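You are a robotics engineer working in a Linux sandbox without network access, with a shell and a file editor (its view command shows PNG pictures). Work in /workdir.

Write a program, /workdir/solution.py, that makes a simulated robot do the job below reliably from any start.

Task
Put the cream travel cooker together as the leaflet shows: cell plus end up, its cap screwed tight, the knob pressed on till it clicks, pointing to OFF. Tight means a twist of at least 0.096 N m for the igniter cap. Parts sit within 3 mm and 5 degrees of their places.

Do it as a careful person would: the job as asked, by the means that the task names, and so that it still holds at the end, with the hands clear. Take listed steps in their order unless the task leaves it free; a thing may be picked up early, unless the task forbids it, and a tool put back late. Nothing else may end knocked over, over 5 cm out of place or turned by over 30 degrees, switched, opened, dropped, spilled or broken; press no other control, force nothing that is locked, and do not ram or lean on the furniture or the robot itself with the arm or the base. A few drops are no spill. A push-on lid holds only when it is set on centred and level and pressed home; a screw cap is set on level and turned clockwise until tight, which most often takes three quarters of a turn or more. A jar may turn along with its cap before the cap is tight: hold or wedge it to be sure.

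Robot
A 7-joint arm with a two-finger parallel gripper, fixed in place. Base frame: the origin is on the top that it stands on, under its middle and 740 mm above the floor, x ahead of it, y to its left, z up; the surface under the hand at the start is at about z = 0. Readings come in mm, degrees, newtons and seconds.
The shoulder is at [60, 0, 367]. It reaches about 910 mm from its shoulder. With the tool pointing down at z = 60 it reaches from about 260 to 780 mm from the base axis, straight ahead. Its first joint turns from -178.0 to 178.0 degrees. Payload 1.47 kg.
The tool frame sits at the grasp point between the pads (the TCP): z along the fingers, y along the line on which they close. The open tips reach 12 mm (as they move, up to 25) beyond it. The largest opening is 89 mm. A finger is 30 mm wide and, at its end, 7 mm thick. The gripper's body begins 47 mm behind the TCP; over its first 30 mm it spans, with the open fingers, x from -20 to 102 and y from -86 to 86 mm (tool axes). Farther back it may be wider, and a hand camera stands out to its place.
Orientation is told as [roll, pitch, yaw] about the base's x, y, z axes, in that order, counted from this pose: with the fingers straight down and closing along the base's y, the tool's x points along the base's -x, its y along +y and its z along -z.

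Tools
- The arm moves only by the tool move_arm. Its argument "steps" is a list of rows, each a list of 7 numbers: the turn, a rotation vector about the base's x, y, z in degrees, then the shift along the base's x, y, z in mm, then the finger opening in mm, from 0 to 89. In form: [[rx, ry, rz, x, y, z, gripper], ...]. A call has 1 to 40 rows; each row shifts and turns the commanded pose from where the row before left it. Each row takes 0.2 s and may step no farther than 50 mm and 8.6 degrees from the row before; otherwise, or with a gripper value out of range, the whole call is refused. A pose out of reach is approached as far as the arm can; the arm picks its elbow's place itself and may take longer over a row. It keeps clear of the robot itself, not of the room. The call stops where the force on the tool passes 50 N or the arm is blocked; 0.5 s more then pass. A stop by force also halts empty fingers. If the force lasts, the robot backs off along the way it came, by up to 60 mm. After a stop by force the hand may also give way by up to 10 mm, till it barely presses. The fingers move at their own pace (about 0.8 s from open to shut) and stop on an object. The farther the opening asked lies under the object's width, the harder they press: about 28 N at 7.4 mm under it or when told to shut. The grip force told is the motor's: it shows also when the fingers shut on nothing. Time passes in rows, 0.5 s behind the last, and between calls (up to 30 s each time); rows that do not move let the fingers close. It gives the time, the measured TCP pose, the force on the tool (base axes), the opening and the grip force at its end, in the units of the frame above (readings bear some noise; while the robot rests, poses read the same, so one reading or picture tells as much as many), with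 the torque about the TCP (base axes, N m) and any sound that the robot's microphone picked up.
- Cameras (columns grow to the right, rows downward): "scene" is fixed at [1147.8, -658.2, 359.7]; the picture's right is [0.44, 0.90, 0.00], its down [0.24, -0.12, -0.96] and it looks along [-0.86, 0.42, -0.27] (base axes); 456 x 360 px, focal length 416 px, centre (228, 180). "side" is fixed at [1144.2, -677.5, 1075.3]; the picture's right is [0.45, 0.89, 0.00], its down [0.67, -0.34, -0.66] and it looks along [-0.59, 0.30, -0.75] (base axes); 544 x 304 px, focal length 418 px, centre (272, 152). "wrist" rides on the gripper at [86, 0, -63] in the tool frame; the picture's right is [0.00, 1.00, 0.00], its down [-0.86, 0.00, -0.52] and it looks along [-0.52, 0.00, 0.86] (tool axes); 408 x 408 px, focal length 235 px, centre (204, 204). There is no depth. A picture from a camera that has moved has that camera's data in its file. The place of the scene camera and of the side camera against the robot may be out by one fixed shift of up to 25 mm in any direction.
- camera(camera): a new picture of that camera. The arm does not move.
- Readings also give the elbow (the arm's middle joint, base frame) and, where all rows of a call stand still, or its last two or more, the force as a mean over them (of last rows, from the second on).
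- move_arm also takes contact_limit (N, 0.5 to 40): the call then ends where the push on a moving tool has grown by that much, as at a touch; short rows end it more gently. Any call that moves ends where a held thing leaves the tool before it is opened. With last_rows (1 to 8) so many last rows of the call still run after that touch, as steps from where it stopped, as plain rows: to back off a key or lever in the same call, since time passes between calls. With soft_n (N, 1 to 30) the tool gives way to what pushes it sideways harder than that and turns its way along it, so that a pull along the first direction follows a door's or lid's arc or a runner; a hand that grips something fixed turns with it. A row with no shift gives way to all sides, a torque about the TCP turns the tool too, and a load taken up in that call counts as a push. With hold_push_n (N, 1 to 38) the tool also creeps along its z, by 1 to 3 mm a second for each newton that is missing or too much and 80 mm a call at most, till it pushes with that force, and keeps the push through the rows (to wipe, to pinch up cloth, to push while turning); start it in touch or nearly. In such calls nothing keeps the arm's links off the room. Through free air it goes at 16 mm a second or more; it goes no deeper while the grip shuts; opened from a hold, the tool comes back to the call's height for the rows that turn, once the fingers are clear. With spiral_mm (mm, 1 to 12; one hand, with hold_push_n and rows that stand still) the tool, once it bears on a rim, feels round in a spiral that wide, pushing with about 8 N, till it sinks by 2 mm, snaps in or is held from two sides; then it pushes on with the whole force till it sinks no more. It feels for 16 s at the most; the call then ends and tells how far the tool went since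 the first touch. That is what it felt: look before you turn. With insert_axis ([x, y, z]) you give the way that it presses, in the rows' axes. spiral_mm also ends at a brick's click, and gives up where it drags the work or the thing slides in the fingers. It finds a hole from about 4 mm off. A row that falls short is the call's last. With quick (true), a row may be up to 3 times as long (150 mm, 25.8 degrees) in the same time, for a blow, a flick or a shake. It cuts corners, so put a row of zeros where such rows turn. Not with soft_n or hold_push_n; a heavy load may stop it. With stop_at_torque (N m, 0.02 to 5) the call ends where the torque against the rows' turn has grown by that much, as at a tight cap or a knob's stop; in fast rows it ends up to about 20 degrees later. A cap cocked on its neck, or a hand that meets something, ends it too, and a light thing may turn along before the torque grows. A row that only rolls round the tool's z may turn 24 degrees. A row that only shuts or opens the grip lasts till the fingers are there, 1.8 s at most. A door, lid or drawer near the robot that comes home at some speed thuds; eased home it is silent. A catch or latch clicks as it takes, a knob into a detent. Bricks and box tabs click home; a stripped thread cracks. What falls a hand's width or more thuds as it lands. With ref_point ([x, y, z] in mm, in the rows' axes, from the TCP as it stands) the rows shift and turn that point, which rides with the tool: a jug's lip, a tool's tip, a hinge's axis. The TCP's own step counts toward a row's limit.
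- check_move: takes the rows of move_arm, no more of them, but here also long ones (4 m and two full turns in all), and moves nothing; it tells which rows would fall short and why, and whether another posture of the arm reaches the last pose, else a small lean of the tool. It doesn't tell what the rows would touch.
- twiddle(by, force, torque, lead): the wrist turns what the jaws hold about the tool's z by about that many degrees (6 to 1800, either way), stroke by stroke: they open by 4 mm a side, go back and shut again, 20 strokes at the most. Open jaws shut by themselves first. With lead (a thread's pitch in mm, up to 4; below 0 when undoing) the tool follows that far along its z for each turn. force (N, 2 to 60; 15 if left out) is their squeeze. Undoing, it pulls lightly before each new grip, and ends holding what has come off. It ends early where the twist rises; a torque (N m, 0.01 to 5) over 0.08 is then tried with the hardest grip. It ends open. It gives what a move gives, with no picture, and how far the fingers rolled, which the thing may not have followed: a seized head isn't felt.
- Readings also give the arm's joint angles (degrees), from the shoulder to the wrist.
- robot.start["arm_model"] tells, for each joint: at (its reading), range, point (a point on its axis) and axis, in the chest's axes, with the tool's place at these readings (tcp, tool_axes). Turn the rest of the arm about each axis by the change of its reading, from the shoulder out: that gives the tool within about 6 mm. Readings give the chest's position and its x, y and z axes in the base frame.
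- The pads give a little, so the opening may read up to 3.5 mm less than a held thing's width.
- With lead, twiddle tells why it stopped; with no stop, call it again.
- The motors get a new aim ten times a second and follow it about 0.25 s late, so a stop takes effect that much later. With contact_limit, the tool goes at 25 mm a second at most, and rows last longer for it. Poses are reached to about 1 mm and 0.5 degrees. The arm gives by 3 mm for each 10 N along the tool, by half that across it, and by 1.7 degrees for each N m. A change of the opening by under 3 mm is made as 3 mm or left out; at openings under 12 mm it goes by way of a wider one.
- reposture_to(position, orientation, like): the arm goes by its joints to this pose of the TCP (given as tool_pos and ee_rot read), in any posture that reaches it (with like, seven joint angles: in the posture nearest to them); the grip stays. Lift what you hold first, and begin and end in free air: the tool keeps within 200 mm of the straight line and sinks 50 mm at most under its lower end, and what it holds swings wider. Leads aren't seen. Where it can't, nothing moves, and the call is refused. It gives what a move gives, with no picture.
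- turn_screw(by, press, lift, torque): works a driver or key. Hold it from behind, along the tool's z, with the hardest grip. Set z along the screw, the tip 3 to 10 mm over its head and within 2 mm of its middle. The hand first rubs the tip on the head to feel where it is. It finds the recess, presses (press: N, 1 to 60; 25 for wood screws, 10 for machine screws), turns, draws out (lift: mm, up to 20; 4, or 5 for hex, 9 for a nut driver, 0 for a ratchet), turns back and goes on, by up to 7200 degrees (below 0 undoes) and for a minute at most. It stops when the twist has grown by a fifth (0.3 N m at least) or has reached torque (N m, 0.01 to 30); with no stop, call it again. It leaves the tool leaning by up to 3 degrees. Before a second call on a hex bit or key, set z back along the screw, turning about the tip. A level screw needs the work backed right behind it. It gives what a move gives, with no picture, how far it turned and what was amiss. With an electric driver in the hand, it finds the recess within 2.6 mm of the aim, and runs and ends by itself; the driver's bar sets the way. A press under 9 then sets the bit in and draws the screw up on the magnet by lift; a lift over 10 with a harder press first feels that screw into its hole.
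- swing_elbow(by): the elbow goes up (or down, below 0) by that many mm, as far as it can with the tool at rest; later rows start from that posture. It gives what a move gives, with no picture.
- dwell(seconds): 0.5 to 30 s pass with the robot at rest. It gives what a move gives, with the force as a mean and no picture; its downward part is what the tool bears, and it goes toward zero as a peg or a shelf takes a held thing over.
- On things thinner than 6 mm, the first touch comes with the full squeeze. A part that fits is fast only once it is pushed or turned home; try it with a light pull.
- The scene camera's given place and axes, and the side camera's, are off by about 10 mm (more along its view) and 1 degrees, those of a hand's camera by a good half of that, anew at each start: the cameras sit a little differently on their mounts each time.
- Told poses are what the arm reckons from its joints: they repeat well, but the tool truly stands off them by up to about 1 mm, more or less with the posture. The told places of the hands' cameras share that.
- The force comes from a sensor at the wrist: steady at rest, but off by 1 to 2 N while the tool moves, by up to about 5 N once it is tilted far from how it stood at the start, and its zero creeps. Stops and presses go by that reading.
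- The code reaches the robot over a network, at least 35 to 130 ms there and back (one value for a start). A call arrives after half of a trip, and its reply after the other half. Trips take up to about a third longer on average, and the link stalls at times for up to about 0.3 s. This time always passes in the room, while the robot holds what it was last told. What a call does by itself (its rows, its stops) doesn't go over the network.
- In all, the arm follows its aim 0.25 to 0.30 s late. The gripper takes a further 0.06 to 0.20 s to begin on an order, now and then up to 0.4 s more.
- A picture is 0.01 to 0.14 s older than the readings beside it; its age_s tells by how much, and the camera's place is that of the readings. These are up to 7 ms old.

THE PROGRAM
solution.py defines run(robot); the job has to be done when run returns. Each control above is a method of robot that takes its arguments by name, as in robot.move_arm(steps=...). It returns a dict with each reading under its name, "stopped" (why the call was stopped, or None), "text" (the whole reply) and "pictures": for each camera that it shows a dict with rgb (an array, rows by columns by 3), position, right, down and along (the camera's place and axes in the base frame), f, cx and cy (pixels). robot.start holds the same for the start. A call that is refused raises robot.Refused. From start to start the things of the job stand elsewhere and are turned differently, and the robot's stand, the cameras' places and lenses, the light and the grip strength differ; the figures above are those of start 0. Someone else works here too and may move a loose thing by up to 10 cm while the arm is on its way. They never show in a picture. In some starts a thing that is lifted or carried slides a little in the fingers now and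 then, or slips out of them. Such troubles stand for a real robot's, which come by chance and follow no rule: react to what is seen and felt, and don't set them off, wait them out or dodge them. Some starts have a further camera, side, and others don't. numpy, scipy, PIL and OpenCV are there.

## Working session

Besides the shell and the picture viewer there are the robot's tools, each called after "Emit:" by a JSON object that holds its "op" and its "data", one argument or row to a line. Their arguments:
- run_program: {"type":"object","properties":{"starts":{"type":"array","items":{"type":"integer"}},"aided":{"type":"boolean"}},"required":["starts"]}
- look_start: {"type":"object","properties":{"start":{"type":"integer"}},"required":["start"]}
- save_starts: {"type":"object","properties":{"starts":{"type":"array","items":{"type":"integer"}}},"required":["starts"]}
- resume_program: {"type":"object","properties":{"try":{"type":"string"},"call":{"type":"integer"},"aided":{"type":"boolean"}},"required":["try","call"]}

Start 0 reads:
time: 0.0
tool_pos: [448.9, -100.3, 359.3]
ee_rot: [-0.1, 0.2, 0.0]
ft_force: [0.0, 0.0, 0.0]
wrist_torque: [0.0, 0.0, 0.0]
finger_gap: 88.8
grasp_force: 0.0
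joint angles: [-45.8, -16.1, 28.4, 126.1, 8.0, 68.5, 158.7]
elbow: [51.9, 44.0, 661.1]
chest position: [-0.0, -0.0, 367.1]
chest axes: [[1.0, -0.0004, 0.0], [0.0004, 1.0, 0.0], [0.0, 0.0, 1.0]]
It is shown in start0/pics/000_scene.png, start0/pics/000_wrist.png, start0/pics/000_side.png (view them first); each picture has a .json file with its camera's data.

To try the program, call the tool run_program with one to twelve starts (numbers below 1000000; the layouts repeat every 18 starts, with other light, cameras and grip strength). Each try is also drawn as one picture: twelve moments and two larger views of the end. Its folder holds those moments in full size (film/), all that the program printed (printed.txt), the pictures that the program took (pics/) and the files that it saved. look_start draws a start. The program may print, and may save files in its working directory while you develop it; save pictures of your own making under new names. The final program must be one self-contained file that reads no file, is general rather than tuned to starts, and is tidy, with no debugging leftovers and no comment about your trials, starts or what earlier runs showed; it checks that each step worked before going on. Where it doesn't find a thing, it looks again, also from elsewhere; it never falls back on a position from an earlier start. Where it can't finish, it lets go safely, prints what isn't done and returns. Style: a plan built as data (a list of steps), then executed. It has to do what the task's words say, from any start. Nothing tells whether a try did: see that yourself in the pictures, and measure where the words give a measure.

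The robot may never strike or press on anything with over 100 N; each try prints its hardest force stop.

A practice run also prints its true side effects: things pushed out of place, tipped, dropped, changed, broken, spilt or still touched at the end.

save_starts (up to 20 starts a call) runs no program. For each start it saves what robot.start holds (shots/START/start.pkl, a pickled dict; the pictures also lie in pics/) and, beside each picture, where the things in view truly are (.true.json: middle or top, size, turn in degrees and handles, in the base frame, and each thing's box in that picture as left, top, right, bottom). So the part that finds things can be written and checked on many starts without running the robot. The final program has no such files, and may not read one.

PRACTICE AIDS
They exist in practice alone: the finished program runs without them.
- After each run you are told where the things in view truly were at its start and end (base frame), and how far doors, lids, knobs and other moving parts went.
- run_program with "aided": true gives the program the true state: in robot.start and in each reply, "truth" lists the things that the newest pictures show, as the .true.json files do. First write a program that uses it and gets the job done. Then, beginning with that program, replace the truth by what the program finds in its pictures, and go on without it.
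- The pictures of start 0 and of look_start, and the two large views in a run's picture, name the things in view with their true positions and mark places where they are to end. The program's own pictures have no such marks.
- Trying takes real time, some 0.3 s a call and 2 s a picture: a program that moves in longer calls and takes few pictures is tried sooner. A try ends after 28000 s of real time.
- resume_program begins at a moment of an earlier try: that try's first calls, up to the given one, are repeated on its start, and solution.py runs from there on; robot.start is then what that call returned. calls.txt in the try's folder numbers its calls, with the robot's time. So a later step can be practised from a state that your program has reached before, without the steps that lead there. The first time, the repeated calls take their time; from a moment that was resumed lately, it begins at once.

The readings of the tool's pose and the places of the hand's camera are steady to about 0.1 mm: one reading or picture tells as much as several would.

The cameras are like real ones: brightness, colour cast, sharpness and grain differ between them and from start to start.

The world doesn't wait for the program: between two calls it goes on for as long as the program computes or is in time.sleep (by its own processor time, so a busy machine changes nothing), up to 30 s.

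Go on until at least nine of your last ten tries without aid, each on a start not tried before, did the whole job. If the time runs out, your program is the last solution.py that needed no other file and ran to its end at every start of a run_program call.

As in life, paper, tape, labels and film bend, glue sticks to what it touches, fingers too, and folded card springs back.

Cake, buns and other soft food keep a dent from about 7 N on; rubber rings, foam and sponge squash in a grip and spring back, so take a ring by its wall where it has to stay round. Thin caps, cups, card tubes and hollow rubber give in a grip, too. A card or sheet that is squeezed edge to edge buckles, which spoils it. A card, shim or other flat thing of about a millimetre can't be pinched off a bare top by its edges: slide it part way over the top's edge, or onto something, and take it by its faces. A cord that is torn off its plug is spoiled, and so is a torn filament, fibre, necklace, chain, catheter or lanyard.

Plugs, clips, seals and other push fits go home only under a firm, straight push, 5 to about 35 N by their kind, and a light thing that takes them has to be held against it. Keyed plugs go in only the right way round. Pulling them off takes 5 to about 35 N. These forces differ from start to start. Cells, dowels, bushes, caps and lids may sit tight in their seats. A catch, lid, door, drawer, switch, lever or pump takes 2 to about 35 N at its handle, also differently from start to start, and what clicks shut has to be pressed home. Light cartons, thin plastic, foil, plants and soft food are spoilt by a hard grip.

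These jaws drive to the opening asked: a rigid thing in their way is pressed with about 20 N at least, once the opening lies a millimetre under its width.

```bash
cd /workdir; ls -laR . | head -50; cat start0/pics/*.json; nproc; free -g; python3 -V
```

```text
.:
total 16
drwxr-xr-x  4 agent agent 4096 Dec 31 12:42 .
drwxr-xr-x 22 root  root  4096 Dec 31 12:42 ..
drwxr-xr-x  2 agent agent 4096 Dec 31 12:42 pics
drwxr-xr-x  3 agent agent 4096 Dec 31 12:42 start0

./pics:
total 8
drwxr-xr-x 2 agent agent 4096 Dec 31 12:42 .
drwxr-xr-x 4 agent agent 4096 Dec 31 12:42 ..

./start0:
total 12
drwxr-xr-x 3 agent agent 4096 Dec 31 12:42 .
drwxr-xr-x 4 agent agent 4096 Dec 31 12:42 ..
drwxr-xr-x 2 agent agent 4096 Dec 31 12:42 pics

./start0/pics:
total 832
drwxr-xr-x 2 agent agent   4096 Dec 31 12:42 .
drwxr-xr-x 3 agent agent   4096 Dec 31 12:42 ..
-rw-r--r-- 1 agent agent    196 Jan  1  1970 000_scene.json
-rw-r--r-- 1 agent agent 252877 Jan  1  1970 000_scene.png
-rw-r--r-- 1 agent agent    195 Jan  1  1970 000_side.json
-rw-r--r-- 1 agent agent 277393 Jan  1  1970 000_side.png
-rw-r--r-- 1 agent agent    194 Jan  1  1970 000_wrist.json
-rw-r--r-- 1 agent agent 296467 Jan  1  1970 000_wrist.png
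{"position": [1147.8, -658.2, 359.7], "right": [0.4412, 0.8974, 0.0], "down": [0.2431, -0.1195, -0.9626], "along": [-0.8639, 0.4247, -0.2709], "f": 416.2, "cx": 228.0, "cy": 180.0, "age_s": 0.112}{"position": [1144.2, -677.5, 1075.3], "right": [0.4486, 0.8937, 0.0], "down": [0.6694, -0.336, -0.6626], "along": [-0.5921, 0.2972, -0.749], "f": 417.6, "cx": 272.0, "cy": 152.0, "age_s": 0.119}{"position": [362.1, -99.6, 423.1], "right": [0.0021, 1.0, -0.0033], "down": [0.8577, -0.0001, 0.5142], "along": [0.5142, -0.0039, -0.8577], "f": 235.0, "cx": 204.0, "cy": 204.0, "age_s": 0.136}2
               total        used        free      shared  buff/cache   available
Mem:               3           0           3           0           0           3
Swap:              0           0           0
Python 3.13.15
```

View /workdir/start0/pics/000_scene.png

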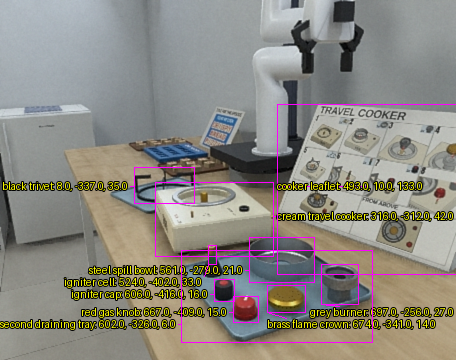

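View /workdir/start0/pics/000_wrist.png

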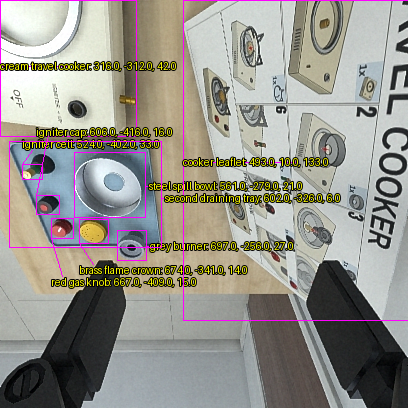

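View /workdir/start0/pics/000_side.png

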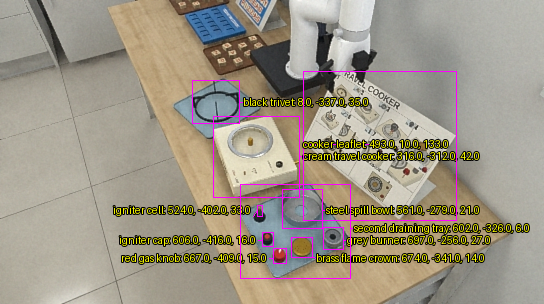

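Emit:
{"op": "save_starts", "data": {
  "starts": [0,1,2,3,4,5,6,7,8,9,10,11,12,13,14,15,16,17]
}}

```text
shots/0: start.pkl, pics/000_scene.true.json, pics/000_wrist.true.json, pics/000_side.true.json
shots/1: start.pkl, pics/000_scene.true.json, pics/000_wrist.true.json, pics/000_side.true.json
shots/2: start.pkl, pics/000_scene.true.json, pics/000_wrist.true.json, pics/000_side.true.json
shots/3: start.pkl, pics/000_scene.true.json, pics/000_wrist.true.json, pics/000_side.true.json
shots/4: start.pkl, pics/000_scene.true.json, pics/000_wrist.true.json, pics/000_side.true.json
shots/5: start.pkl, pics/000_scene.true.json, pics/000_wrist.true.json, pics/000_side.true.json
shots/6: start.pkl, pics/000_scene.true.json, pics/000_wrist.true.json, pics/000_side.true.json
shots/7: start.pkl, pics/000_scene.true.json, pics/000_wrist.true.json, pics/000_side.true.json
shots/8: start.pkl, pics/000_scene.true.json, pics/000_wrist.true.json, pics/000_side.true.json
shots/9: start.pkl, pics/000_scene.true.json, pics/000_wrist.true.json, pics/000_side.true.json
shots/10: start.pkl, pics/000_scene.true.json, pics/000_wrist.true.json, pics/000_side.true.json
shots/11: start.pkl, pics/000_scene.true.json, pics/000_wrist.true.json, pics/000_side.true.json
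shots/12: start.pkl, pics/000_scene.true.json, pics/000_wrist.true.json, pics/000_side.true.json
shots/13: start.pkl, pics/000_scene.true.json, pics/000_wrist.true.json, pics/000_side.true.json
shots/14: start.pkl, pics/000_scene.true.json, pics/000_wrist.true.json, pics/000_side.true.json
shots/15: start.pkl, pics/000_scene.true.json, pics/000_wrist.true.json, pics/000_side.true.json
shots/16: start.pkl, pics/000_scene.true.json, pics/000_wrist.true.json, pics/000_side.true.json
shots/17: start.pkl, pics/000_scene.true.json, pics/000_wrist.true.json, pics/000_side.true.json
```

```bash
cd /workdir; ls -R shots | head -40; cat shots/0/pics/*scene.true.json
```

```text
shots:
0
1
10
11
12
13
14
15
16
17
2
3
4
5
6
7
8
9

shots/0:
pics
start.pkl

shots/0/pics:
000_scene.json
000_scene.png
000_scene.true.json
000_side.json
000_side.png
000_side.true.json
000_wrist.json
000_wrist.png
000_wrist.true.json

shots/1:
pics
start.pkl

shots/1/pics:
{"time_s": 0.0, "things": [{"name": "cream travel cooker", "centre": [316.0, -312.0, 42.0], "size": [260.0, 232.0, 84.0], "yaw": -7.0, "tilt": 0, "foot_top_z": [0.0, 84.0], "box": [155, 182, 273, 256]}, {"name": "steel spill bowl", "centre": [561.0, -279.0, 21.0], "size": [120.0, 120.0, 34.0], "yaw": 1.0, "tilt": 0, "foot_top_z": [4.0, 38.0], "box": [249, 237, 314, 282]}, {"name": "grey burner", "centre": [697.0, -256.0, 27.0], "size": [56.0, 56.0, 46.0], "yaw": -130.0, "tilt": 0, "foot_top_z": [4.0, 50.0], "box": [321, 264, 358, 304]}, {"name": "brass flame crown", "centre": [674.0, -341.0, 14.0], "size": [58.0, 58.0, 20.0], "yaw": 1.0, "tilt": 0, "foot_top_z": [4.0, 24.0], "box": [267, 285, 305, 312]}, {"name": "black trivet", "centre": [8.0, -337.0, 35.0], "size": [167.0, 167.0, 62.0], "yaw": 27.0, "tilt": 0, "foot_top_z": [4.0, 66.0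], "box": [134, 167, 194, 203]}, {"name": "igniter cell", "centre": [524.0, -402.0, 33.0], "size": [14.0, 14.0, 50.0], "yaw": 1.0, "tilt": 0, "foot_top_z": [8.0, 58.0], "box": [208, 245, 216, 264]}, {"name": "igniter cap", "centre": [606.0, -416.0, 16.0], "size": [32.0, 30.0, 24.0], "yaw": 91.0, "tilt": 0, "foot_top_z": [4.0, 28.0], "box": [214, 279, 234, 301]}, {"name": "red gas knob", "centre": [667.0, -409.0, 15.0], "size": [38.0, 38.0, 22.0], "yaw": 51.0, "tilt": 0, "foot_top_z": [4.0, 27.0], "box": [233, 296, 258, 322]}, {"name": "cooker leaflet", "centre": [493.0, 10.0, 133.0], "size": [420.0, 193.0, 265.0], "yaw": 14.0, "tilt": 0, "foot_top_z": [0.0, 265.0], "box": [277, 104, 456, 274]}, {"name": "second draining tray", "centre": [602.0, -326.0, 6.0], "size": [240.0, 250.0, 11.0], "yaw": 1.0, "tilt": 0, "foot_top_z": [0.0, 11.0], "box": [181, 250, 372, 342]}]}
```

```bash
cd /workdir; cat > /tmp/a.py <<'E'
import json,glob,pickle
for s in range(18):
    th={}
    for f in glob.glob(f'shots/{s}/pics/*.true.json'):
        for t in json.load(open(f))['things']: th[t['name']]=t
    st=pickle.load(open(f'shots/{s}/start.pkl','rb'))
    print(s, st['tool_pos'], st['ee_rot'], list(st['pictures']), [ (k,p['rgb'].shape,p['f']) for k,p in st['pictures'].items()])
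    for n,t in th.items(): print('   ',n,t['centre'],t['size'],t['yaw'],t['tilt'],{k:v for k,v in t.items() if k not in('name','centre','size','yaw','tilt','box','foot_top_z')})
print({k:v for k,v in st.items() if k!='pictures'})
E
python3 /tmp/a.py
```

```text
0 [448.9, -100.3, 359.3] [-0.1, 0.2, 0.0] ['scene', 'wrist', 'side'] [('scene', (360, 456, 3), 416.2), ('wrist', (408, 408, 3), 235.0), ('side', (304, 544, 3), 417.6)]
    cream travel cooker [316.0, -312.0, 42.0] [260.0, 232.0, 84.0] -7.0 0 {}
    steel spill bowl [561.0, -279.0, 21.0] [120.0, 120.0, 34.0] 1.0 0 {}
    grey burner [697.0, -256.0, 27.0] [56.0, 56.0, 46.0] -130.0 0 {}
    brass flame crown [674.0, -341.0, 14.0] [58.0, 58.0, 20.0] 1.0 0 {}
    black trivet [8.0, -337.0, 35.0] [167.0, 167.0, 62.0] 27.0 0 {}
    igniter cell [524.0, -402.0, 33.0] [14.0, 14.0, 50.0] 1.0 0 {}
    igniter cap [606.0, -416.0, 16.0] [32.0, 30.0, 24.0] 91.0 0 {}
    red gas knob [667.0, -409.0, 15.0] [38.0, 38.0, 22.0] 51.0 0 {}
    cooker leaflet [493.0, 10.0, 133.0] [420.0, 193.0, 265.0] 14.0 0 {}
    second draining tray [602.0, -326.0, 6.0] [240.0, 250.0, 11.0] 1.0 0 {}
1 [427.7, 319.5, 339.3] [0.0, 0.1, 0.0] ['scene', 'wrist', 'side'] [('scene', (360, 456, 3), 424.7), ('wrist', (408, 408, 3), 235.0), ('side', (304, 544, 3), 417.6)]
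    cream travel cooker [581.0, -112.0, 42.0] [260.0, 232.0, 84.0] 35.0 0 {}
    steel spill bowl [366.0, 17.0, 21.0] [120.0, 120.0, 34.0] 145.0 0 {}
    grey burner [259.0, 66.0, 27.0] [56.0, 56.0, 46.0] 145.0 0 {}
    brass flame crown [311.0, 133.0, 14.0] [58.0, 58.0, 20.0] 145.0 0 {}
    black trivet [801.0, -305.0, 35.0] [167.0, 167.0, 62.0] 157.0 0 {}
    igniter cell [468.0, 96.0, 33.0] [14.0, 14.0, 50.0] 145.0 0 {}
    igniter cap [414.0, 134.0, 16.0] [32.0, 30.0, 24.0] 145.0 0 {}
    red gas knob [379.0, 181.0, 15.0] [38.0, 38.0, 22.0] -40.0 0 {}
    cell holder [468.0, 96.0, 15.0] [38.0, 38.0, 22.0] 145.0 0 {}
    second draining tray [361.0, 80.0, 6.0] [240.0, 250.0, 11.0] 145.0 0 {}
2 [381.5, -287.3, 307.9] [0.0, 0.0, 0.0] ['scene', 'wrist', 'side'] [('scene', (360, 456, 3), 494.5), ('wrist', (408, 408, 3), 235.0), ('side', (304, 544, 3), 332.9)]
    cream travel cooker [380.0, -388.0, 42.0] [260.0, 232.0, 84.0] -170.0 0 {}
    steel spill bowl [274.0, -142.0, 21.0] [120.0, 120.0, 34.0] 93.0 0 {}
    grey burner [246.0, -28.0, 27.0] [56.0, 56.0, 46.0] 93.0 0 {}
    brass flame crown [331.0, -26.0, 14.0] [58.0, 58.0, 20.0] 93.0 0 {}
    black trivet [354.0, -701.0, 35.0] [167.0, 167.0, 62.0] 106.0 0 {}
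    igniter cell [399.0, -173.0, 33.0] [14.0, 14.0, 50.0] 93.0 0 {}
    igniter cap [395.0, -107.0, 16.0] [32.0, 30.0, 24.0] 93.0 0 {}
    red gas knob [399.0, -30.0, 15.0] [38.0, 38.0, 22.0] 143.0 0 {}
    cell holder [399.0, -173.0, 15.0] [38.0, 38.0, 22.0] 93.0 0 {}
    second draining tray [320.0, -99.0, 6.0] [240.0, 250.0, 11.0] 93.0 0 {}
    cooker leaflet [46.0, -485.0, 133.0] [420.0, 193.0, 265.0] 90.0 0 {}
3 [397.5, 150.7, 371.0] [0.0, 0.1, -0.1] ['scene', 'wrist', 'side'] [('scene', (360, 456, 3), 417.5), ('wrist', (408, 408, 3), 235.0), ('side', (304, 544, 3), 417.6)]
    cream travel cooker [618.0, -66.0, 42.0] [260.0, 232.0, 84.0] 46.0 0 {}
    steel spill bowl [351.0, 24.0, 21.0] [120.0, 120.0, 34.0] 142.0 0 {}
    grey burner [247.0, 78.0, 27.0] [56.0, 56.0, 46.0] 142.0 0 {}
    brass flame crown [301.0, 143.0, 14.0] [58.0, 58.0, 20.0] 142.0 0 {}
    black trivet [795.0, -305.0, 35.0] [167.0, 167.0, 62.0] 136.0 0 {}
    igniter cell [457.0, 98.0, 33.0] [14.0, 14.0, 50.0] 142.0 0 {}
    igniter cap [405.0, 139.0, 16.0] [32.0, 30.0, 24.0] 142.0 0 {}
    red gas knob [349.0, 192.0, 15.0] [38.0, 38.0, 22.0] -168.0 0 {}
    cell holder [457.0, 98.0, 15.0] [38.0, 38.0, 22.0] 142.0 0 {}
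    second draining tray [349.0, 87.0, 6.0] [240.0, 250.0, 11.0] 142.0 0 {}
4 [339.5, -206.2, 296.6] [0.0, 0.0, 0.0] ['scene', 'wrist', 'side'] [('scene', (360, 456, 3), 460.0), ('wrist', (408, 408, 3), 235.0), ('side', (304, 544, 3), 417.6)]
    cream travel cooker [568.0, -105.0, 42.0] [260.0, 232.0, 84.0] 141.0 0 {}
    steel spill bowl [355.0, 24.0, 21.0] [120.0, 120.0, 34.0] 138.0 0 {}
    grey burner [243.0, 103.0, 27.0] [56.0, 56.0, 46.0] 158.0 0 {}
    brass flame crown [314.0, 146.0, 14.0] [58.0, 58.0, 20.0] 138.0 0 {}
    black trivet [806.0, -320.0, 35.0] [167.0, 167.0, 62.0] 130.0 0 {}
    igniter cell [466.0, 89.0, 33.0] [14.0, 14.0, 50.0] 138.0 0 {}
    igniter cap [446.0, 149.0, 16.0] [32.0, 30.0, 24.0] -85.0 0 {}
    red gas knob [386.0, 121.0, 15.0] [38.0, 38.0, 22.0] 51.0 0 {}
    cooker leaflet [363.0, -342.0, 133.0] [420.0, 193.0, 265.0] 131.0 0 {}
    second draining tray [357.0, 86.0, 6.0] [240.0, 250.0, 11.0] 138.0 0 {}
    cell holder [465.0, 89.0, 15.0] [38.0, 38.0, 22.0] 138.0 0 {}
5 [460.4, -48.1, 343.4] [0.0, 0.1, 0.1] ['scene', 'wrist', 'side'] [('scene', (360, 456, 3), 451.4), ('wrist', (408, 408, 3), 235.0), ('side', (304, 544, 3), 417.6)]
    cream travel cooker [580.0, -105.0, 42.0] [260.0, 232.0, 84.0] 130.0 0 {}
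    steel spill bowl [326.0, 3.0, 21.0] [120.0, 120.0, 34.0] 134.0 0 {}
    grey burner [230.0, 70.0, 27.0] [56.0, 56.0, 46.0] 134.0 0 {}
    brass flame crown [293.0, 127.0, 14.0] [58.0, 58.0, 20.0] 134.0 0 {}
    black trivet [775.0, -363.0, 35.0] [167.0, 167.0, 62.0] 158.0 0 {}
    igniter cell [440.0, 62.0, 33.0] [14.0, 14.0, 50.0] 134.0 0 {}
    igniter cap [406.0, 130.0, 16.0] [32.0, 30.0, 24.0] -61.0 0 {}
    red gas knob [346.0, 170.0, 15.0] [38.0, 38.0, 22.0] -176.0 0 {}
    cell holder [440.0, 62.0, 15.0] [38.0, 38.0, 22.0] 134.0 0 {}
    cooker leaflet [329.0, -280.0, 133.0] [420.0, 193.0, 265.0] 134.0 0 {}
    second draining tray [332.0, 65.0, 6.0] [240.0, 250.0, 11.0] 134.0 0 {}
6 [105.4, -388.4, 365.2] [0.0, 0.0, 0.0] ['scene', 'wrist', 'side'] [('scene', (360, 456, 3), 409.7), ('wrist', (408, 408, 3), 235.0), ('side', (304, 544, 3), 417.6)]
    cream travel cooker [311.0, -275.0, 42.0] [260.0, 232.0, 84.0] 88.0 0 {}
    steel spill bowl [266.0, -26.0, 21.0] [120.0, 120.0, 34.0] 86.0 0 {}
    grey burner [253.0, 91.0, 27.0] [56.0, 56.0, 46.0] 86.0 0 {}
    brass flame crown [334.0, 96.0, 14.0] [58.0, 58.0, 20.0] -103.0 0 {}
    black trivet [323.0, -605.0, 35.0] [167.0, 167.0, 62.0] 102.0 0 {}
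    igniter cell [387.0, -72.0, 33.0] [14.0, 14.0, 50.0] 86.0 0 {}
    igniter cap [412.0, 10.0, 16.0] [32.0, 30.0, 24.0] 15.0 0 {}
    red gas knob [424.0, 95.0, 15.0] [38.0, 38.0, 22.0] 157.0 0 {}
    cooker leaflet [28.0, -394.0, 133.0] [420.0, 193.0, 265.0] 86.0 0 {}
7 [261.1, -437.5, 323.6] [0.0, 0.0, 0.1] ['scene', 'wrist', 'side'] [('scene', (360, 456, 3), 412.5), ('wrist', (408, 408, 3), 235.0), ('side', (304, 544, 3), 417.6)]
    cream travel cooker [328.0, -419.0, 42.0] [260.0, 232.0, 84.0] 91.0 0 {}
    steel spill bowl [279.0, -180.0, 21.0] [120.0, 120.0, 34.0] 94.0 0 {}
    grey burner [249.0, -67.0, 27.0] [56.0, 56.0, 46.0] 94.0 0 {}
    brass flame crown [334.0, -64.0, 14.0] [58.0, 58.0, 20.0] 94.0 0 {}
    black trivet [298.0, -728.0, 35.0] [167.0, 167.0, 62.0] 118.0 0 {}
    igniter cell [404.0, -209.0, 33.0] [14.0, 14.0, 50.0] 94.0 0 {}
    igniter cap [406.0, -136.0, 16.0] [32.0, 30.0, 24.0] -7.0 0 {}
    red gas knob [405.0, -43.0, 15.0] [38.0, 38.0, 22.0] -124.0 0 {}
    cooker leaflet [1.0, -546.0, 133.0] [420.0, 193.0, 265.0] 82.0 0 {}
    cell holder [404.0, -209.0, 15.0] [38.0, 38.0, 22.0] 94.0 0 {}
    first draining tray [298.0, -728.0, 6.0] [240.0, 250.0, 11.0] 106.0 0 {}
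    second draining tray [324.0, -137.0, 6.0] [240.0, 250.0, 11.0] 94.0 0 {}
8 [443.9, 70.2, 340.9] [0.0, -0.1, 0.0] ['scene', 'wrist', 'side'] [('scene', (360, 456, 3), 382.8), ('wrist', (408, 408, 3), 235.0), ('side', (304, 544, 3), 404.8)]
    cream travel cooker [600.0, -46.0, 42.0] [260.0, 232.0, 84.0] -135.0 0 {}
    steel spill bowl [348.0, 9.0, 21.0] [120.0, 120.0, 34.0] 134.0 0 {}
    grey burner [234.0, 92.0, 27.0] [56.0, 56.0, 46.0] 45.0 0 {}
    brass flame crown [316.0, 134.0, 14.0] [58.0, 58.0, 20.0] 134.0 0 {}
    black trivet [749.0, -346.0, 35.0] [167.0, 167.0, 62.0] 136.0 0 {}
    igniter cell [463.0, 66.0, 33.0] [14.0, 14.0, 50.0] 134.0 0 {}
    igniter cap [417.0, 114.0, 16.0] [32.0, 30.0, 24.0] 134.0 0 {}
    red gas knob [370.0, 175.0, 15.0] [38.0, 38.0, 22.0] -176.0 0 {}
    cell holder [463.0, 66.0, 15.0] [38.0, 38.0, 22.0] 134.0 0 {}
    second draining tray [355.0, 71.0, 6.0] [240.0, 250.0, 11.0] 134.0 0 {}
9 [391.9, -246.3, 354.9] [0.0, 0.0, 0.0] ['scene', 'wrist', 'side'] [('scene', (360, 456, 3), 480.3), ('wrist', (408, 408, 3), 235.0), ('side', (304, 544, 3), 324.7)]
    cream travel cooker [328.0, -422.0, 42.0] [260.0, 232.0, 84.0] 176.0 0 {}
    steel spill bowl [237.0, -176.0, 21.0] [120.0, 120.0, 34.0] 92.0 0 {}
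    grey burner [211.0, -61.0, 27.0] [56.0, 56.0, 46.0] 92.0 0 {}
    brass flame crown [296.0, -62.0, 14.0] [58.0, 58.0, 20.0] 92.0 0 {}
    black trivet [320.0, -732.0, 35.0] [167.0, 167.0, 62.0] 98.0 0 {}
    igniter cell [361.0, -209.0, 33.0] [14.0, 14.0, 50.0] 92.0 0 {}
    igniter cap [334.0, -123.0, 16.0] [32.0, 30.0, 24.0] 10.0 0 {}
    red gas knob [381.0, -64.0, 15.0] [38.0, 38.0, 22.0] 119.0 0 {}
    cell holder [361.0, -209.0, 15.0] [38.0, 38.0, 22.0] 92.0 0 {}
    second draining tray [284.0, -134.0, 6.0] [240.0, 250.0, 11.0] 92.0 0 {}
10 [275.7, -278.4, 372.4] [0.0, 0.0, -0.1] ['scene', 'wrist', 'side'] [('scene', (360, 456, 3), 402.1), ('wrist', (408, 408, 3), 235.0), ('side', (304, 544, 3), 313.1)]
    cream travel cooker [324.0, -397.0, 42.0] [260.0, 232.0, 84.0] 94.0 0 {}
    steel spill bowl [273.0, -155.0, 21.0] [120.0, 120.0, 34.0] 91.0 0 {}
    grey burner [225.0, -38.0, 27.0] [56.0, 56.0, 46.0] 91.0 0 {}
    brass flame crown [334.0, -42.0, 14.0] [58.0, 58.0, 20.0] 91.0 0 {}
    black trivet [301.0, -699.0, 35.0] [167.0, 167.0, 62.0] 108.0 0 {}
    igniter cell [397.0, -190.0, 33.0] [14.0, 14.0, 50.0] 91.0 0 {}
    igniter cap [418.0, -111.0, 16.0] [32.0, 30.0, 24.0] -138.0 0 {}
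    red gas knob [416.0, -41.0, 15.0] [38.0, 38.0, 22.0] 96.0 0 {}
    cell holder [397.0, -190.0, 15.0] [38.0, 38.0, 22.0] 91.0 0 {}
    cooker leaflet [3.0, -350.0, 133.0] [420.0, 193.0, 265.0] 76.0 0 {}
    second draining tray [320.0, -114.0, 6.0] [240.0, 250.0, 11.0] 91.0 0 {}
11 [487.3, -217.6, 287.1] [0.0, 0.1, -0.1] ['scene', 'wrist', 'side'] [('scene', (360, 456, 3), 452.7), ('wrist', (408, 408, 3), 235.0), ('side', (304, 544, 3), 328.1)]
    cream travel cooker [310.0, -395.0, 42.0] [260.0, 232.0, 84.0] 91.0 0 {}
    steel spill bowl [229.0, -137.0, 21.0] [120.0, 120.0, 34.0] 84.0 0 {}
    grey burner [218.0, -20.0, 27.0] [56.0, 56.0, 46.0] 84.0 0 {}
    brass flame crown [302.0, -32.0, 14.0] [58.0, 58.0, 20.0] 84.0 0 {}
    black trivet [297.0, -688.0, 35.0] [167.0, 167.0, 62.0] 113.0 0 {}
    igniter cell [347.0, -187.0, 33.0] [14.0, 14.0, 50.0] 84.0 0 {}
    igniter cap [354.0, -121.0, 16.0] [32.0, 30.0, 24.0] 84.0 0 {}
    red gas knob [378.0, -26.0, 15.0] [38.0, 38.0, 22.0] 112.0 0 {}
    cell holder [347.0, -187.0, 15.0] [38.0, 38.0, 22.0] 84.0 0 {}
    second draining tray [280.0, -102.0, 6.0] [240.0, 250.0, 11.0] 84.0 0 {}
12 [161.9, -432.6, 303.1] [0.0, 0.0, -0.1] ['scene', 'wrist', 'side'] [('scene', (360, 456, 3), 354.6), ('wrist', (408, 408, 3), 235.0), ('side', (304, 544, 3), 277.1)]
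    cream travel cooker [327.0, -378.0, 42.0] [260.0, 232.0, 84.0] 93.0 0 {}
    steel spill bowl [277.0, -135.0, 21.0] [120.0, 120.0, 34.0] 88.0 0 {}
    grey burner [258.0, -19.0, 27.0] [56.0, 56.0, 46.0] 88.0 0 {}
    brass flame crown [343.0, -25.0, 14.0] [58.0, 58.0, 20.0] 88.0 0 {}
    black trivet [375.0, -697.0, 35.0] [167.0, 167.0, 62.0] 107.0 0 {}
    igniter cell [398.0, -176.0, 33.0] [14.0, 14.0, 50.0] 88.0 0 {}
    igniter cap [400.0, -110.0, 16.0] [32.0, 30.0, 24.0] 88.0 0 {}
    red gas knob [411.0, -34.0, 15.0] [38.0, 38.0, 22.0] 138.0 0 {}
    cooker leaflet [9.0, -379.0, 133.0] [420.0, 193.0, 265.0] 72.0 0 {}
13 [287.2, -401.7, 338.1] [-0.1, 0.0, 0.0] ['scene', 'wrist', 'side'] [('scene', (360, 456, 3), 441.7), ('wrist', (408, 408, 3), 235.0), ('side', (304, 544, 3), 417.6)]
    cream travel cooker [331.0, -407.0, 42.0] [260.0, 232.0, 84.0] 177.0 0 {}
    steel spill bowl [260.0, -140.0, 21.0] [120.0, 120.0, 34.0] 91.0 0 {}
    grey burner [237.0, -25.0, 27.0] [56.0, 56.0, 46.0] 91.0 0 {}
    brass flame crown [322.0, -28.0, 14.0] [58.0, 58.0, 20.0] 91.0 0 {}
    black trivet [291.0, -694.0, 35.0] [167.0, 167.0, 62.0] 114.0 0 {}
    igniter cell [383.0, -177.0, 33.0] [14.0, 14.0, 50.0] 91.0 0 {}
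    igniter cap [382.0, -111.0, 16.0] [32.0, 30.0, 24.0] 91.0 0 {}
    red gas knob [390.0, -34.0, 15.0] [38.0, 38.0, 22.0] 141.0 0 {}
    cooker leaflet [-15.0, -446.0, 133.0] [420.0, 193.0, 265.0] 93.0 0 {}
    cell holder [383.0, -177.0, 15.0] [38.0, 38.0, 22.0] 91.0 0 {}
    first draining tray [291.0, -694.0, 6.0] [240.0, 250.0, 11.0] 102.0 0 {}
14 [312.9, -224.5, 348.1] [0.0, 0.0, -0.1] ['scene', 'wrist', 'side'] [('scene', (360, 456, 3), 432.7), ('wrist', (408, 408, 3), 235.0), ('side', (304, 544, 3), 359.3)]
    cream travel cooker [318.0, -372.0, 42.0] [260.0, 232.0, 84.0] 7.0 0 {}
    steel spill bowl [565.0, -263.0, 21.0] [120.0, 120.0, 34.0] 4.0 0 {}
    grey burner [678.0, -234.0, 27.0] [56.0, 56.0, 46.0] 4.0 0 {}
    brass flame crown [680.0, -319.0, 14.0] [58.0, 58.0, 20.0] 4.0 0 {}
    black trivet [3.0, -332.0, 35.0] [167.0, 167.0, 62.0] 3.0 0 {}
    igniter cell [534.0, -388.0, 33.0] [14.0, 14.0, 50.0] 4.0 0 {}
    igniter cap [600.0, -384.0, 16.0] [32.0, 30.0, 24.0] 4.0 0 {}
    red gas knob [677.0, -387.0, 15.0] [38.0, 38.0, 22.0] 54.0 0 {}
    cooker leaflet [434.0, -48.0, 133.0] [420.0, 193.0, 265.0] -1.0 0 {}
    cell holder [534.0, -388.0, 15.0] [38.0, 38.0, 22.0] 4.0 0 {}
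15 [448.7, -114.3, 316.4] [0.0, 0.0, 0.1] ['scene', 'wrist', 'side'] [('scene', (360, 456, 3), 445.4), ('wrist', (408, 408, 3), 235.0), ('side', (304, 544, 3), 322.6)]
    cream travel cooker [389.0, -287.0, 42.0] [260.0, 232.0, 84.0] -83.0 0 {}
    steel spill bowl [267.0, -33.0, 21.0] [120.0, 120.0, 34.0] 91.0 0 {}
    grey burner [231.0, 97.0, 27.0] [56.0, 56.0, 46.0] -1.0 0 {}
    brass flame crown [328.0, 80.0, 14.0] [58.0, 58.0, 20.0] 91.0 0 {}
    black trivet [302.0, -599.0, 35.0] [167.0, 167.0, 62.0] 102.0 0 {}
    igniter cell [391.0, -68.0, 33.0] [14.0, 14.0, 50.0] 91.0 0 {}
    igniter cap [379.0, 7.0, 16.0] [32.0, 30.0, 24.0] -115.0 0 {}
    red gas knob [396.0, 75.0, 15.0] [38.0, 38.0, 22.0] 141.0 0 {}
    cell holder [391.0, -68.0, 15.0] [38.0, 38.0, 22.0] 91.0 0 {}
    second draining tray [315.0, 8.0, 6.0] [240.0, 250.0, 11.0] 91.0 0 {}
16 [440.3, 302.4, 312.8] [0.0, 0.0, 0.0] ['scene', 'wrist', 'side'] [('scene', (360, 456, 3), 381.6), ('wrist', (408, 408, 3), 235.0), ('side', (304, 544, 3), 417.6)]
    cream travel cooker [606.0, -89.0, 42.0] [260.0, 232.0, 84.0] 137.0 0 {}
    steel spill bowl [354.0, 13.0, 21.0] [120.0, 120.0, 34.0] 136.0 0 {}
    grey burner [256.0, 76.0, 27.0] [56.0, 56.0, 46.0] 136.0 0 {}
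    brass flame crown [317.0, 136.0, 14.0] [58.0, 58.0, 20.0] 136.0 0 {}
    black trivet [820.0, -291.0, 35.0] [167.0, 167.0, 62.0] 153.0 0 {}
    igniter cell [467.0, 75.0, 33.0] [14.0, 14.0, 50.0] 136.0 0 {}
    igniter cap [399.0, 108.0, 16.0] [32.0, 30.0, 24.0] 103.0 0 {}
    red gas knob [369.0, 180.0, 15.0] [38.0, 38.0, 22.0] -174.0 0 {}
    cell holder [467.0, 75.0, 15.0] [38.0, 38.0, 22.0] 136.0 0 {}
    second draining tray [359.0, 75.0, 6.0] [240.0, 250.0, 11.0] 136.0 0 {}
17 [462.8, 4.8, 297.8] [0.1, 0.0, 0.0] ['scene', 'wrist', 'side'] [('scene', (360, 456, 3), 363.1), ('wrist', (408, 408, 3), 235.0), ('side', (304, 544, 3), 417.6)]
    cream travel cooker [336.0, -280.0, 42.0] [260.0, 232.0, 84.0] 87.0 0 {}
    steel spill bowl [272.0, -32.0, 21.0] [120.0, 120.0, 34.0] 85.0 0 {}
    grey burner [260.0, 84.0, 27.0] [56.0, 56.0, 46.0] 85.0 0 {}
    brass flame crown [344.0, 75.0, 14.0] [58.0, 58.0, 20.0] 85.0 0 {}
    black trivet [365.0, -585.0, 35.0] [167.0, 167.0, 62.0] 121.0 0 {}
    igniter cell [392.0, -80.0, 33.0] [14.0, 14.0, 50.0] 85.0 0 {}
    igniter cap [397.0, -14.0, 16.0] [32.0, 30.0, 24.0] 85.0 0 {}
    red gas knob [411.0, 62.0, 15.0] [38.0, 38.0, 22.0] 135.0 0 {}
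    cell holder [392.0, -80.0, 15.0] [38.0, 38.0, 22.0] 85.0 0 {}
    second draining tray [323.0, 4.0, 6.0] [240.0, 250.0, 11.0] 85.0 0 {}
{'stopped': None, 'text': 'time: 0.0\ntool_pos: [462.8, 4.8, 297.8]\nee_rot: [0.1, 0.0, 0.0]\nft_force: [0.0, 0.0, 0.0]\nwrist_torque: [0.0, 0.0, 0.0]\nfinger_gap: 88.9\ngrasp_force: 0.0\njoint angles: [71.8, -27.6, -64.7, 132.2, -27.9, 63.3, -156.9]\nelbow: [69.1, -124.9, 637.0]\nchest position: [0.1, 0.2, 366.9]\nchest axes: [[1.0, -0.0002, 0.0], [0.0002, 1.0, 0.0], [0.0, 0.0, 1.0]]', 'time': 0.0, 'tool_pos': [462.8, 4.8, 297.8], 'ee_rot': [0.1, 0.0, 0.0], 'ft_force': [0.0, 0.0, 0.0], 'wrist_torque': [0.0, 0.0, 0.0], 'finger_gap': 88.9, 'grasp_force': 0.0, 'joint angles': [71.8, -27.6, -64.7, 132.2, -27.9, 63.3, -156.9], 'elbow': [69.1, -124.9, 637.0], 'chest position': [0.1, 0.2, 366.9], 'chest axes': [[1.0, -0.0002, 0.0], [0.0002, 1.0, 0.0], [0.0, 0.0, 1.0]], 'arm_model': {'at': [71.77, -27.63, -64.71, 132.21, -27.92, 63.28, -156.85], 'range': [[-175.0, 175.0], [-116.0, 118.0], [-175.0, 175.0], [-3.0, 181.0], [-175.0, 175.0], [-95.0, 178.0], [-175.0, 175.0]], 'point': [[60.0, 0.0, 0.0], [60.0, 0.0, 0.0], [17.5, -129.1, 259.6], [68.8, -125.1, 270.0], [392.6, -25.6, 177.6], [392.6, -25.6, 177.6], [462.5, 4.5, 80.7]], 'axis': [[0.0, 0.0, 1.0], [-0.9498, 0.3129, 0.0], [-0.1451, -0.4405, 0.8859], [-0.1551, 0.8945, 0.4194], [0.8213, 0.3526, -0.4485], [-0.3941, 0.9191, 0.001], [0.0007, 0.0014, -1.0]], 'slides': [False, False, False, False, False, False, False], 'tcp': [462.7, 4.7, -69.1], 'tool_axes': [[-1.0, -0.0011, -0.0007], [-0.0011, 1.0, 0.0014], [0.0007, 0.0014, -1.0]]}}
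```

Emit:
{"op": "look_start", "data": {
  "start": 4
}}

```text
time: 0.0
tool_pos: [339.5, -206.2, 296.6]
ee_rot: [0.0, 0.0, 0.0]
ft_force: [0.0, 0.0, 0.0]
wrist_torque: [0.0, 0.0, 0.0]
finger_gap: 88.8
grasp_force: 0.1
joint angles: [-48.5, -22.3, 11.3, 143.7, 5.1, 58.3, 139.3]
elbow: [25.1, 55.0, 658.0]
chest position: [-0.0, -0.0, 367.1]
chest axes: [[1.0, 0.0, 0.0], [0.0, 1.0, 0.0], [0.0, 0.0, 1.0]]
pictures: runs/002_start4/pics/000_scene.png, runs/002_start4/pics/000_wrist.png, runs/002_start4/pics/000_side.png
```

```bash
cd /workdir; cat > /tmp/m.py <<'E'
from PIL import Image
import sys
for cam,(w,h),n in (('side',(544,304),3),('scene',(456,360),3),('wrist',(408,408),3)):
  for part in range(2):
    M=Image.new('RGB',(w*n,h*3))
    for i in range(9):
        M.paste(Image.open(f'shots/{part*9+i}/pics/000_{cam}.png'),((i%n)*w,(i//n)*h))
    M.save(f'/tmp/m_{cam}{part}.png')
E
python3 /tmp/m.py
```

```text
(no output)
```

View /tmp/m_side0.png

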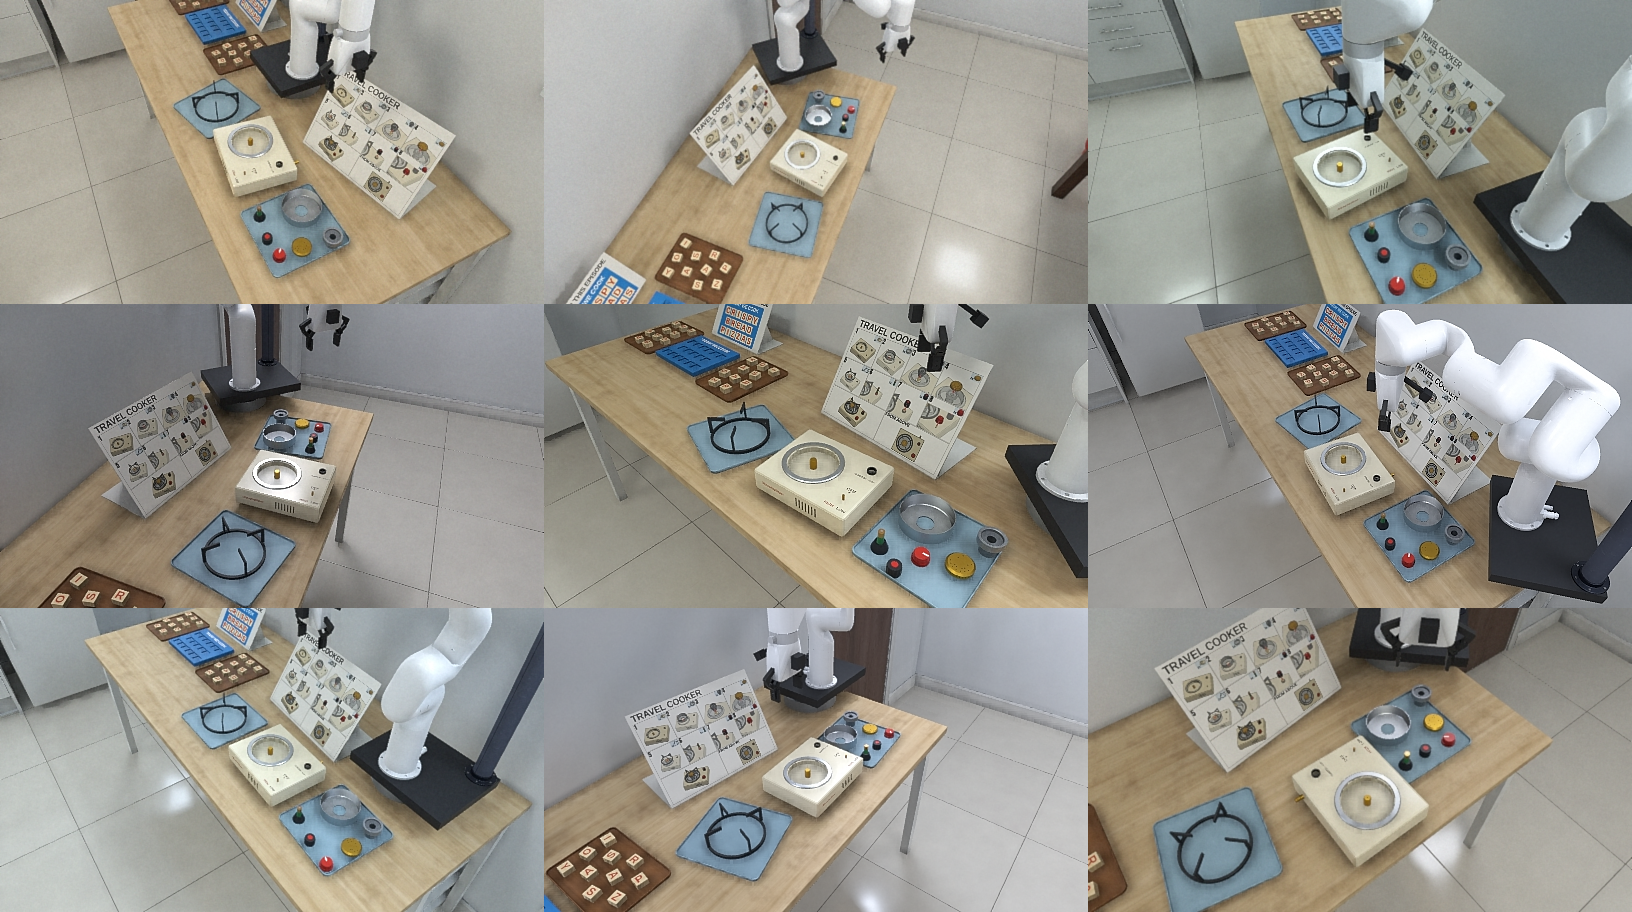

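View /tmp/m_scene0.png

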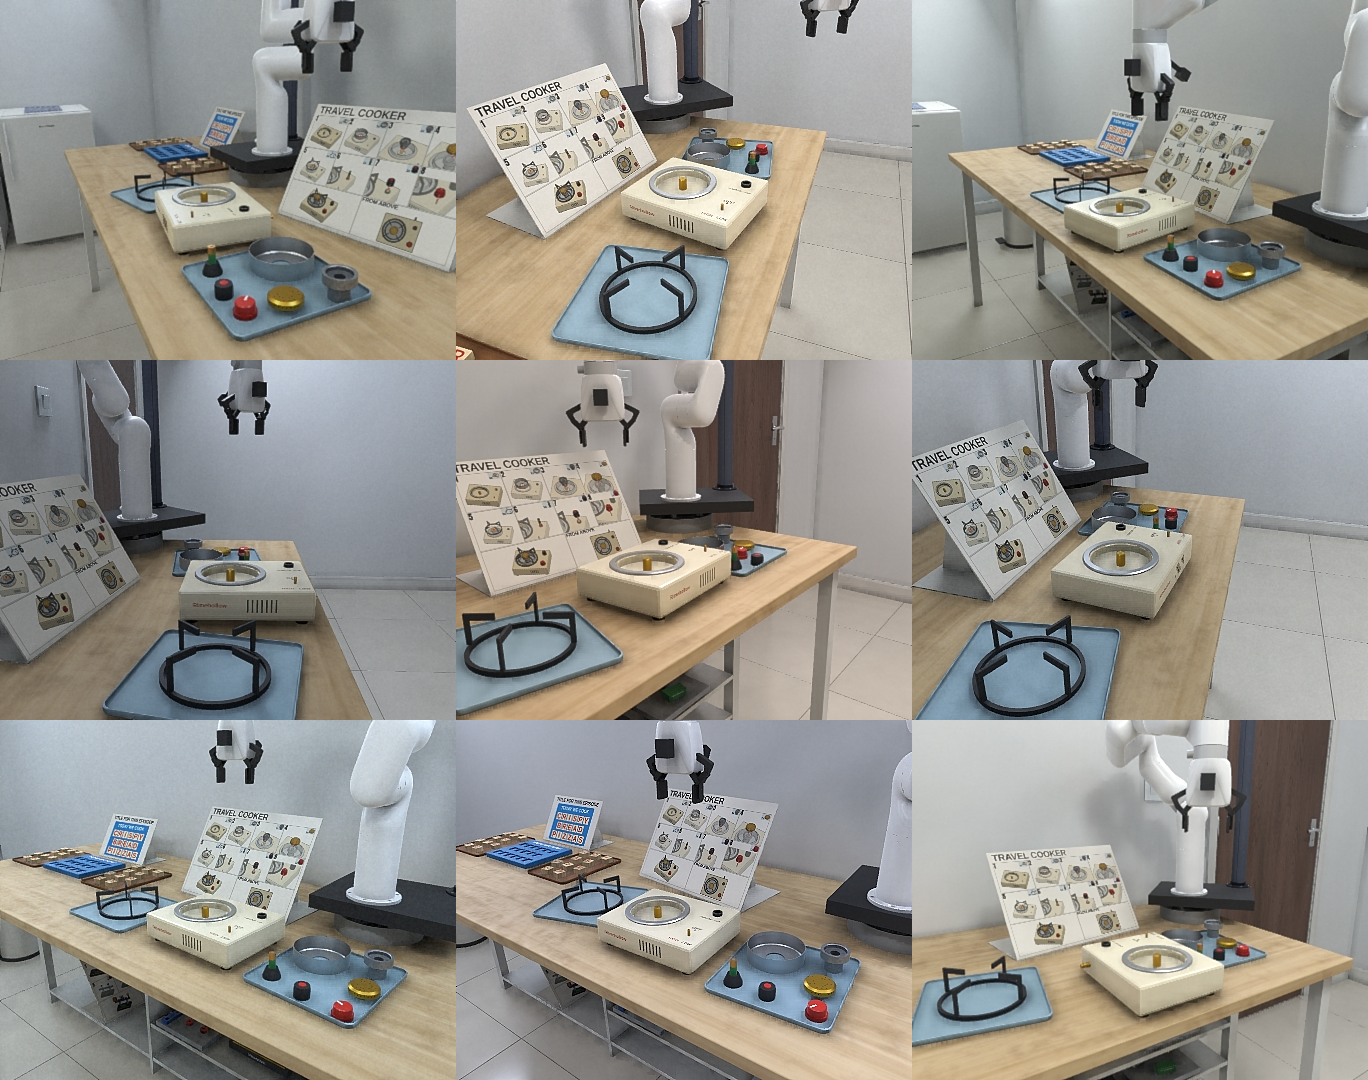

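```bash
mkdir -p /workdir/dev; cd /workdir; cat > dev/lib0.py <<'E'
import numpy as np, pickle
from scipy.spatial.transform import Rotation as Rot
R0 = np.diag([-1., 1., -1.])
CAM_P = np.array([86., 0, -63.]); CAM_A = np.array([-0.516, 0, 0.857])
def rotm(rpy): return Rot.from_euler('xyz', rpy, degrees=True).as_matrix() @ R0
def down(yaw, pitch=0): return Rot.from_euler('z', yaw, degrees=True).as_matrix() @ Rot.from_euler('y', pitch, degrees=True).as_matrix() @ R0
class Arm:
    def __init__(s, robot):
        s.r = robot; s.last = robot.start; s.grip = min(89., s.last['finger_gap']); s.truth = {}; s.note(s.last); s.sync()
    def sync(s):
        s.p = np.array(s.last['tool_pos']); s.R = rotm(s.last['ee_rot'])
    def note(s, o):
        if 'tool_pos' in o: s.last = o
        t = o.get('truth')
        if t:
            if isinstance(t, dict): t = t.get('things', [])
            for x in t: s.truth[x['name']] = x
        return o
    def rows(s, p, R, grip, step=45., rstep=8.):
        p = np.array(p, float); rv = Rot.from_matrix(R @ s.R.T).as_rotvec(degrees=True)
        n = max(1, int(np.ceil(max(np.linalg.norm(p - s.p) / step, np.linalg.norm(rv) / rstep))))
        return [list(rv / n) + list((p - s.p) / n) + [grip]] * n
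    def go(s, p=None, R=None, grip=None, step=45., rstep=8., **kw):
        p = s.p if p is None else np.array(p, float); R = s.R if R is None else R
        if grip is not None: s.grip = grip
        rows = s.rows(p, R, s.grip, step, rstep)
        while rows:
            o = s.note(s.r.move_arm(steps=[[float(v) for v in r] for r in rows[:40]], **kw)); rows = rows[40:]
            if o['stopped']: break
        s.p, s.R = p, R
        if o['stopped']: s.sync()
        s.say(o, p)
        return o
    def say(s, o, p=None):
        print('t%.1f' % o['time'], 'want', None if p is None else np.round(p, 1), 'at', o['tool_pos'], o['ee_rot'], 'F', o['ft_force'], 'T', o['wrist_torque'], 'gap', o['finger_gap'], o['grasp_force'], 'q', o['joint angles'], 'STOP', o['stopped'])
    def view(s, target, R, dist):
        return s.go(np.array(target) - R @ (CAM_P + CAM_A * dist), R)
    def pic(s, name, cam='wrist'):
        o = s.note(s.r.camera(camera=cam)); pc = o['pictures'][cam]
        pickle.dump(dict(pic=pc, truth=dict(s.truth), tool=(s.last['tool_pos'], s.last['ee_rot'], s.last['finger_gap'])), open(name + '.pkl', 'wb'))
        return pc
E
cat dev/lib0.py > solution.py; cat >> solution.py <<'E'
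def run(robot):
    a = Arm(robot); T = a.truth
    print(robot.start['truth'])
    L = T['cooker leaflet']; c = np.array(L['centre']); y = L['yaw']
    u = np.array([np.cos(np.radians(y)), np.sin(np.radians(y)), 0]); v = np.array([-u[1], u[0], 0])
    o = a.go(c - v * 260 + [0, 0, 200], down(y + 90))
    print(o['text']); print(o.keys(), o['pictures'].keys())
    R = down(y + 90, -28)
    mid = c - v * 30
    a.view(mid + [0,0,-40], R, 330); a.pic('leaf_all')
    up = v * 0.45 + np.array([0, 0, 0.89])
    for j, h in enumerate((55, -25)):
        for i, k in enumerate((-150, -50, 50, 150)):
            a.view(mid + u * k + up * h, R, 150); a.pic(f'leaf_{j}{i}')
    R = down(y + 90, -10)
    for i, k in enumerate((100, -100)):
        a.view(mid + u * k + up * -95, R, 175); a.pic(f'leaf_2{i}')
    a.go(a.p + [0,0,0] - v * 60 + [0, 0, 150])
    o = robot.camera(camera='wrist'); print(o['text'], o.keys())
E
```

```text
(no output)
```

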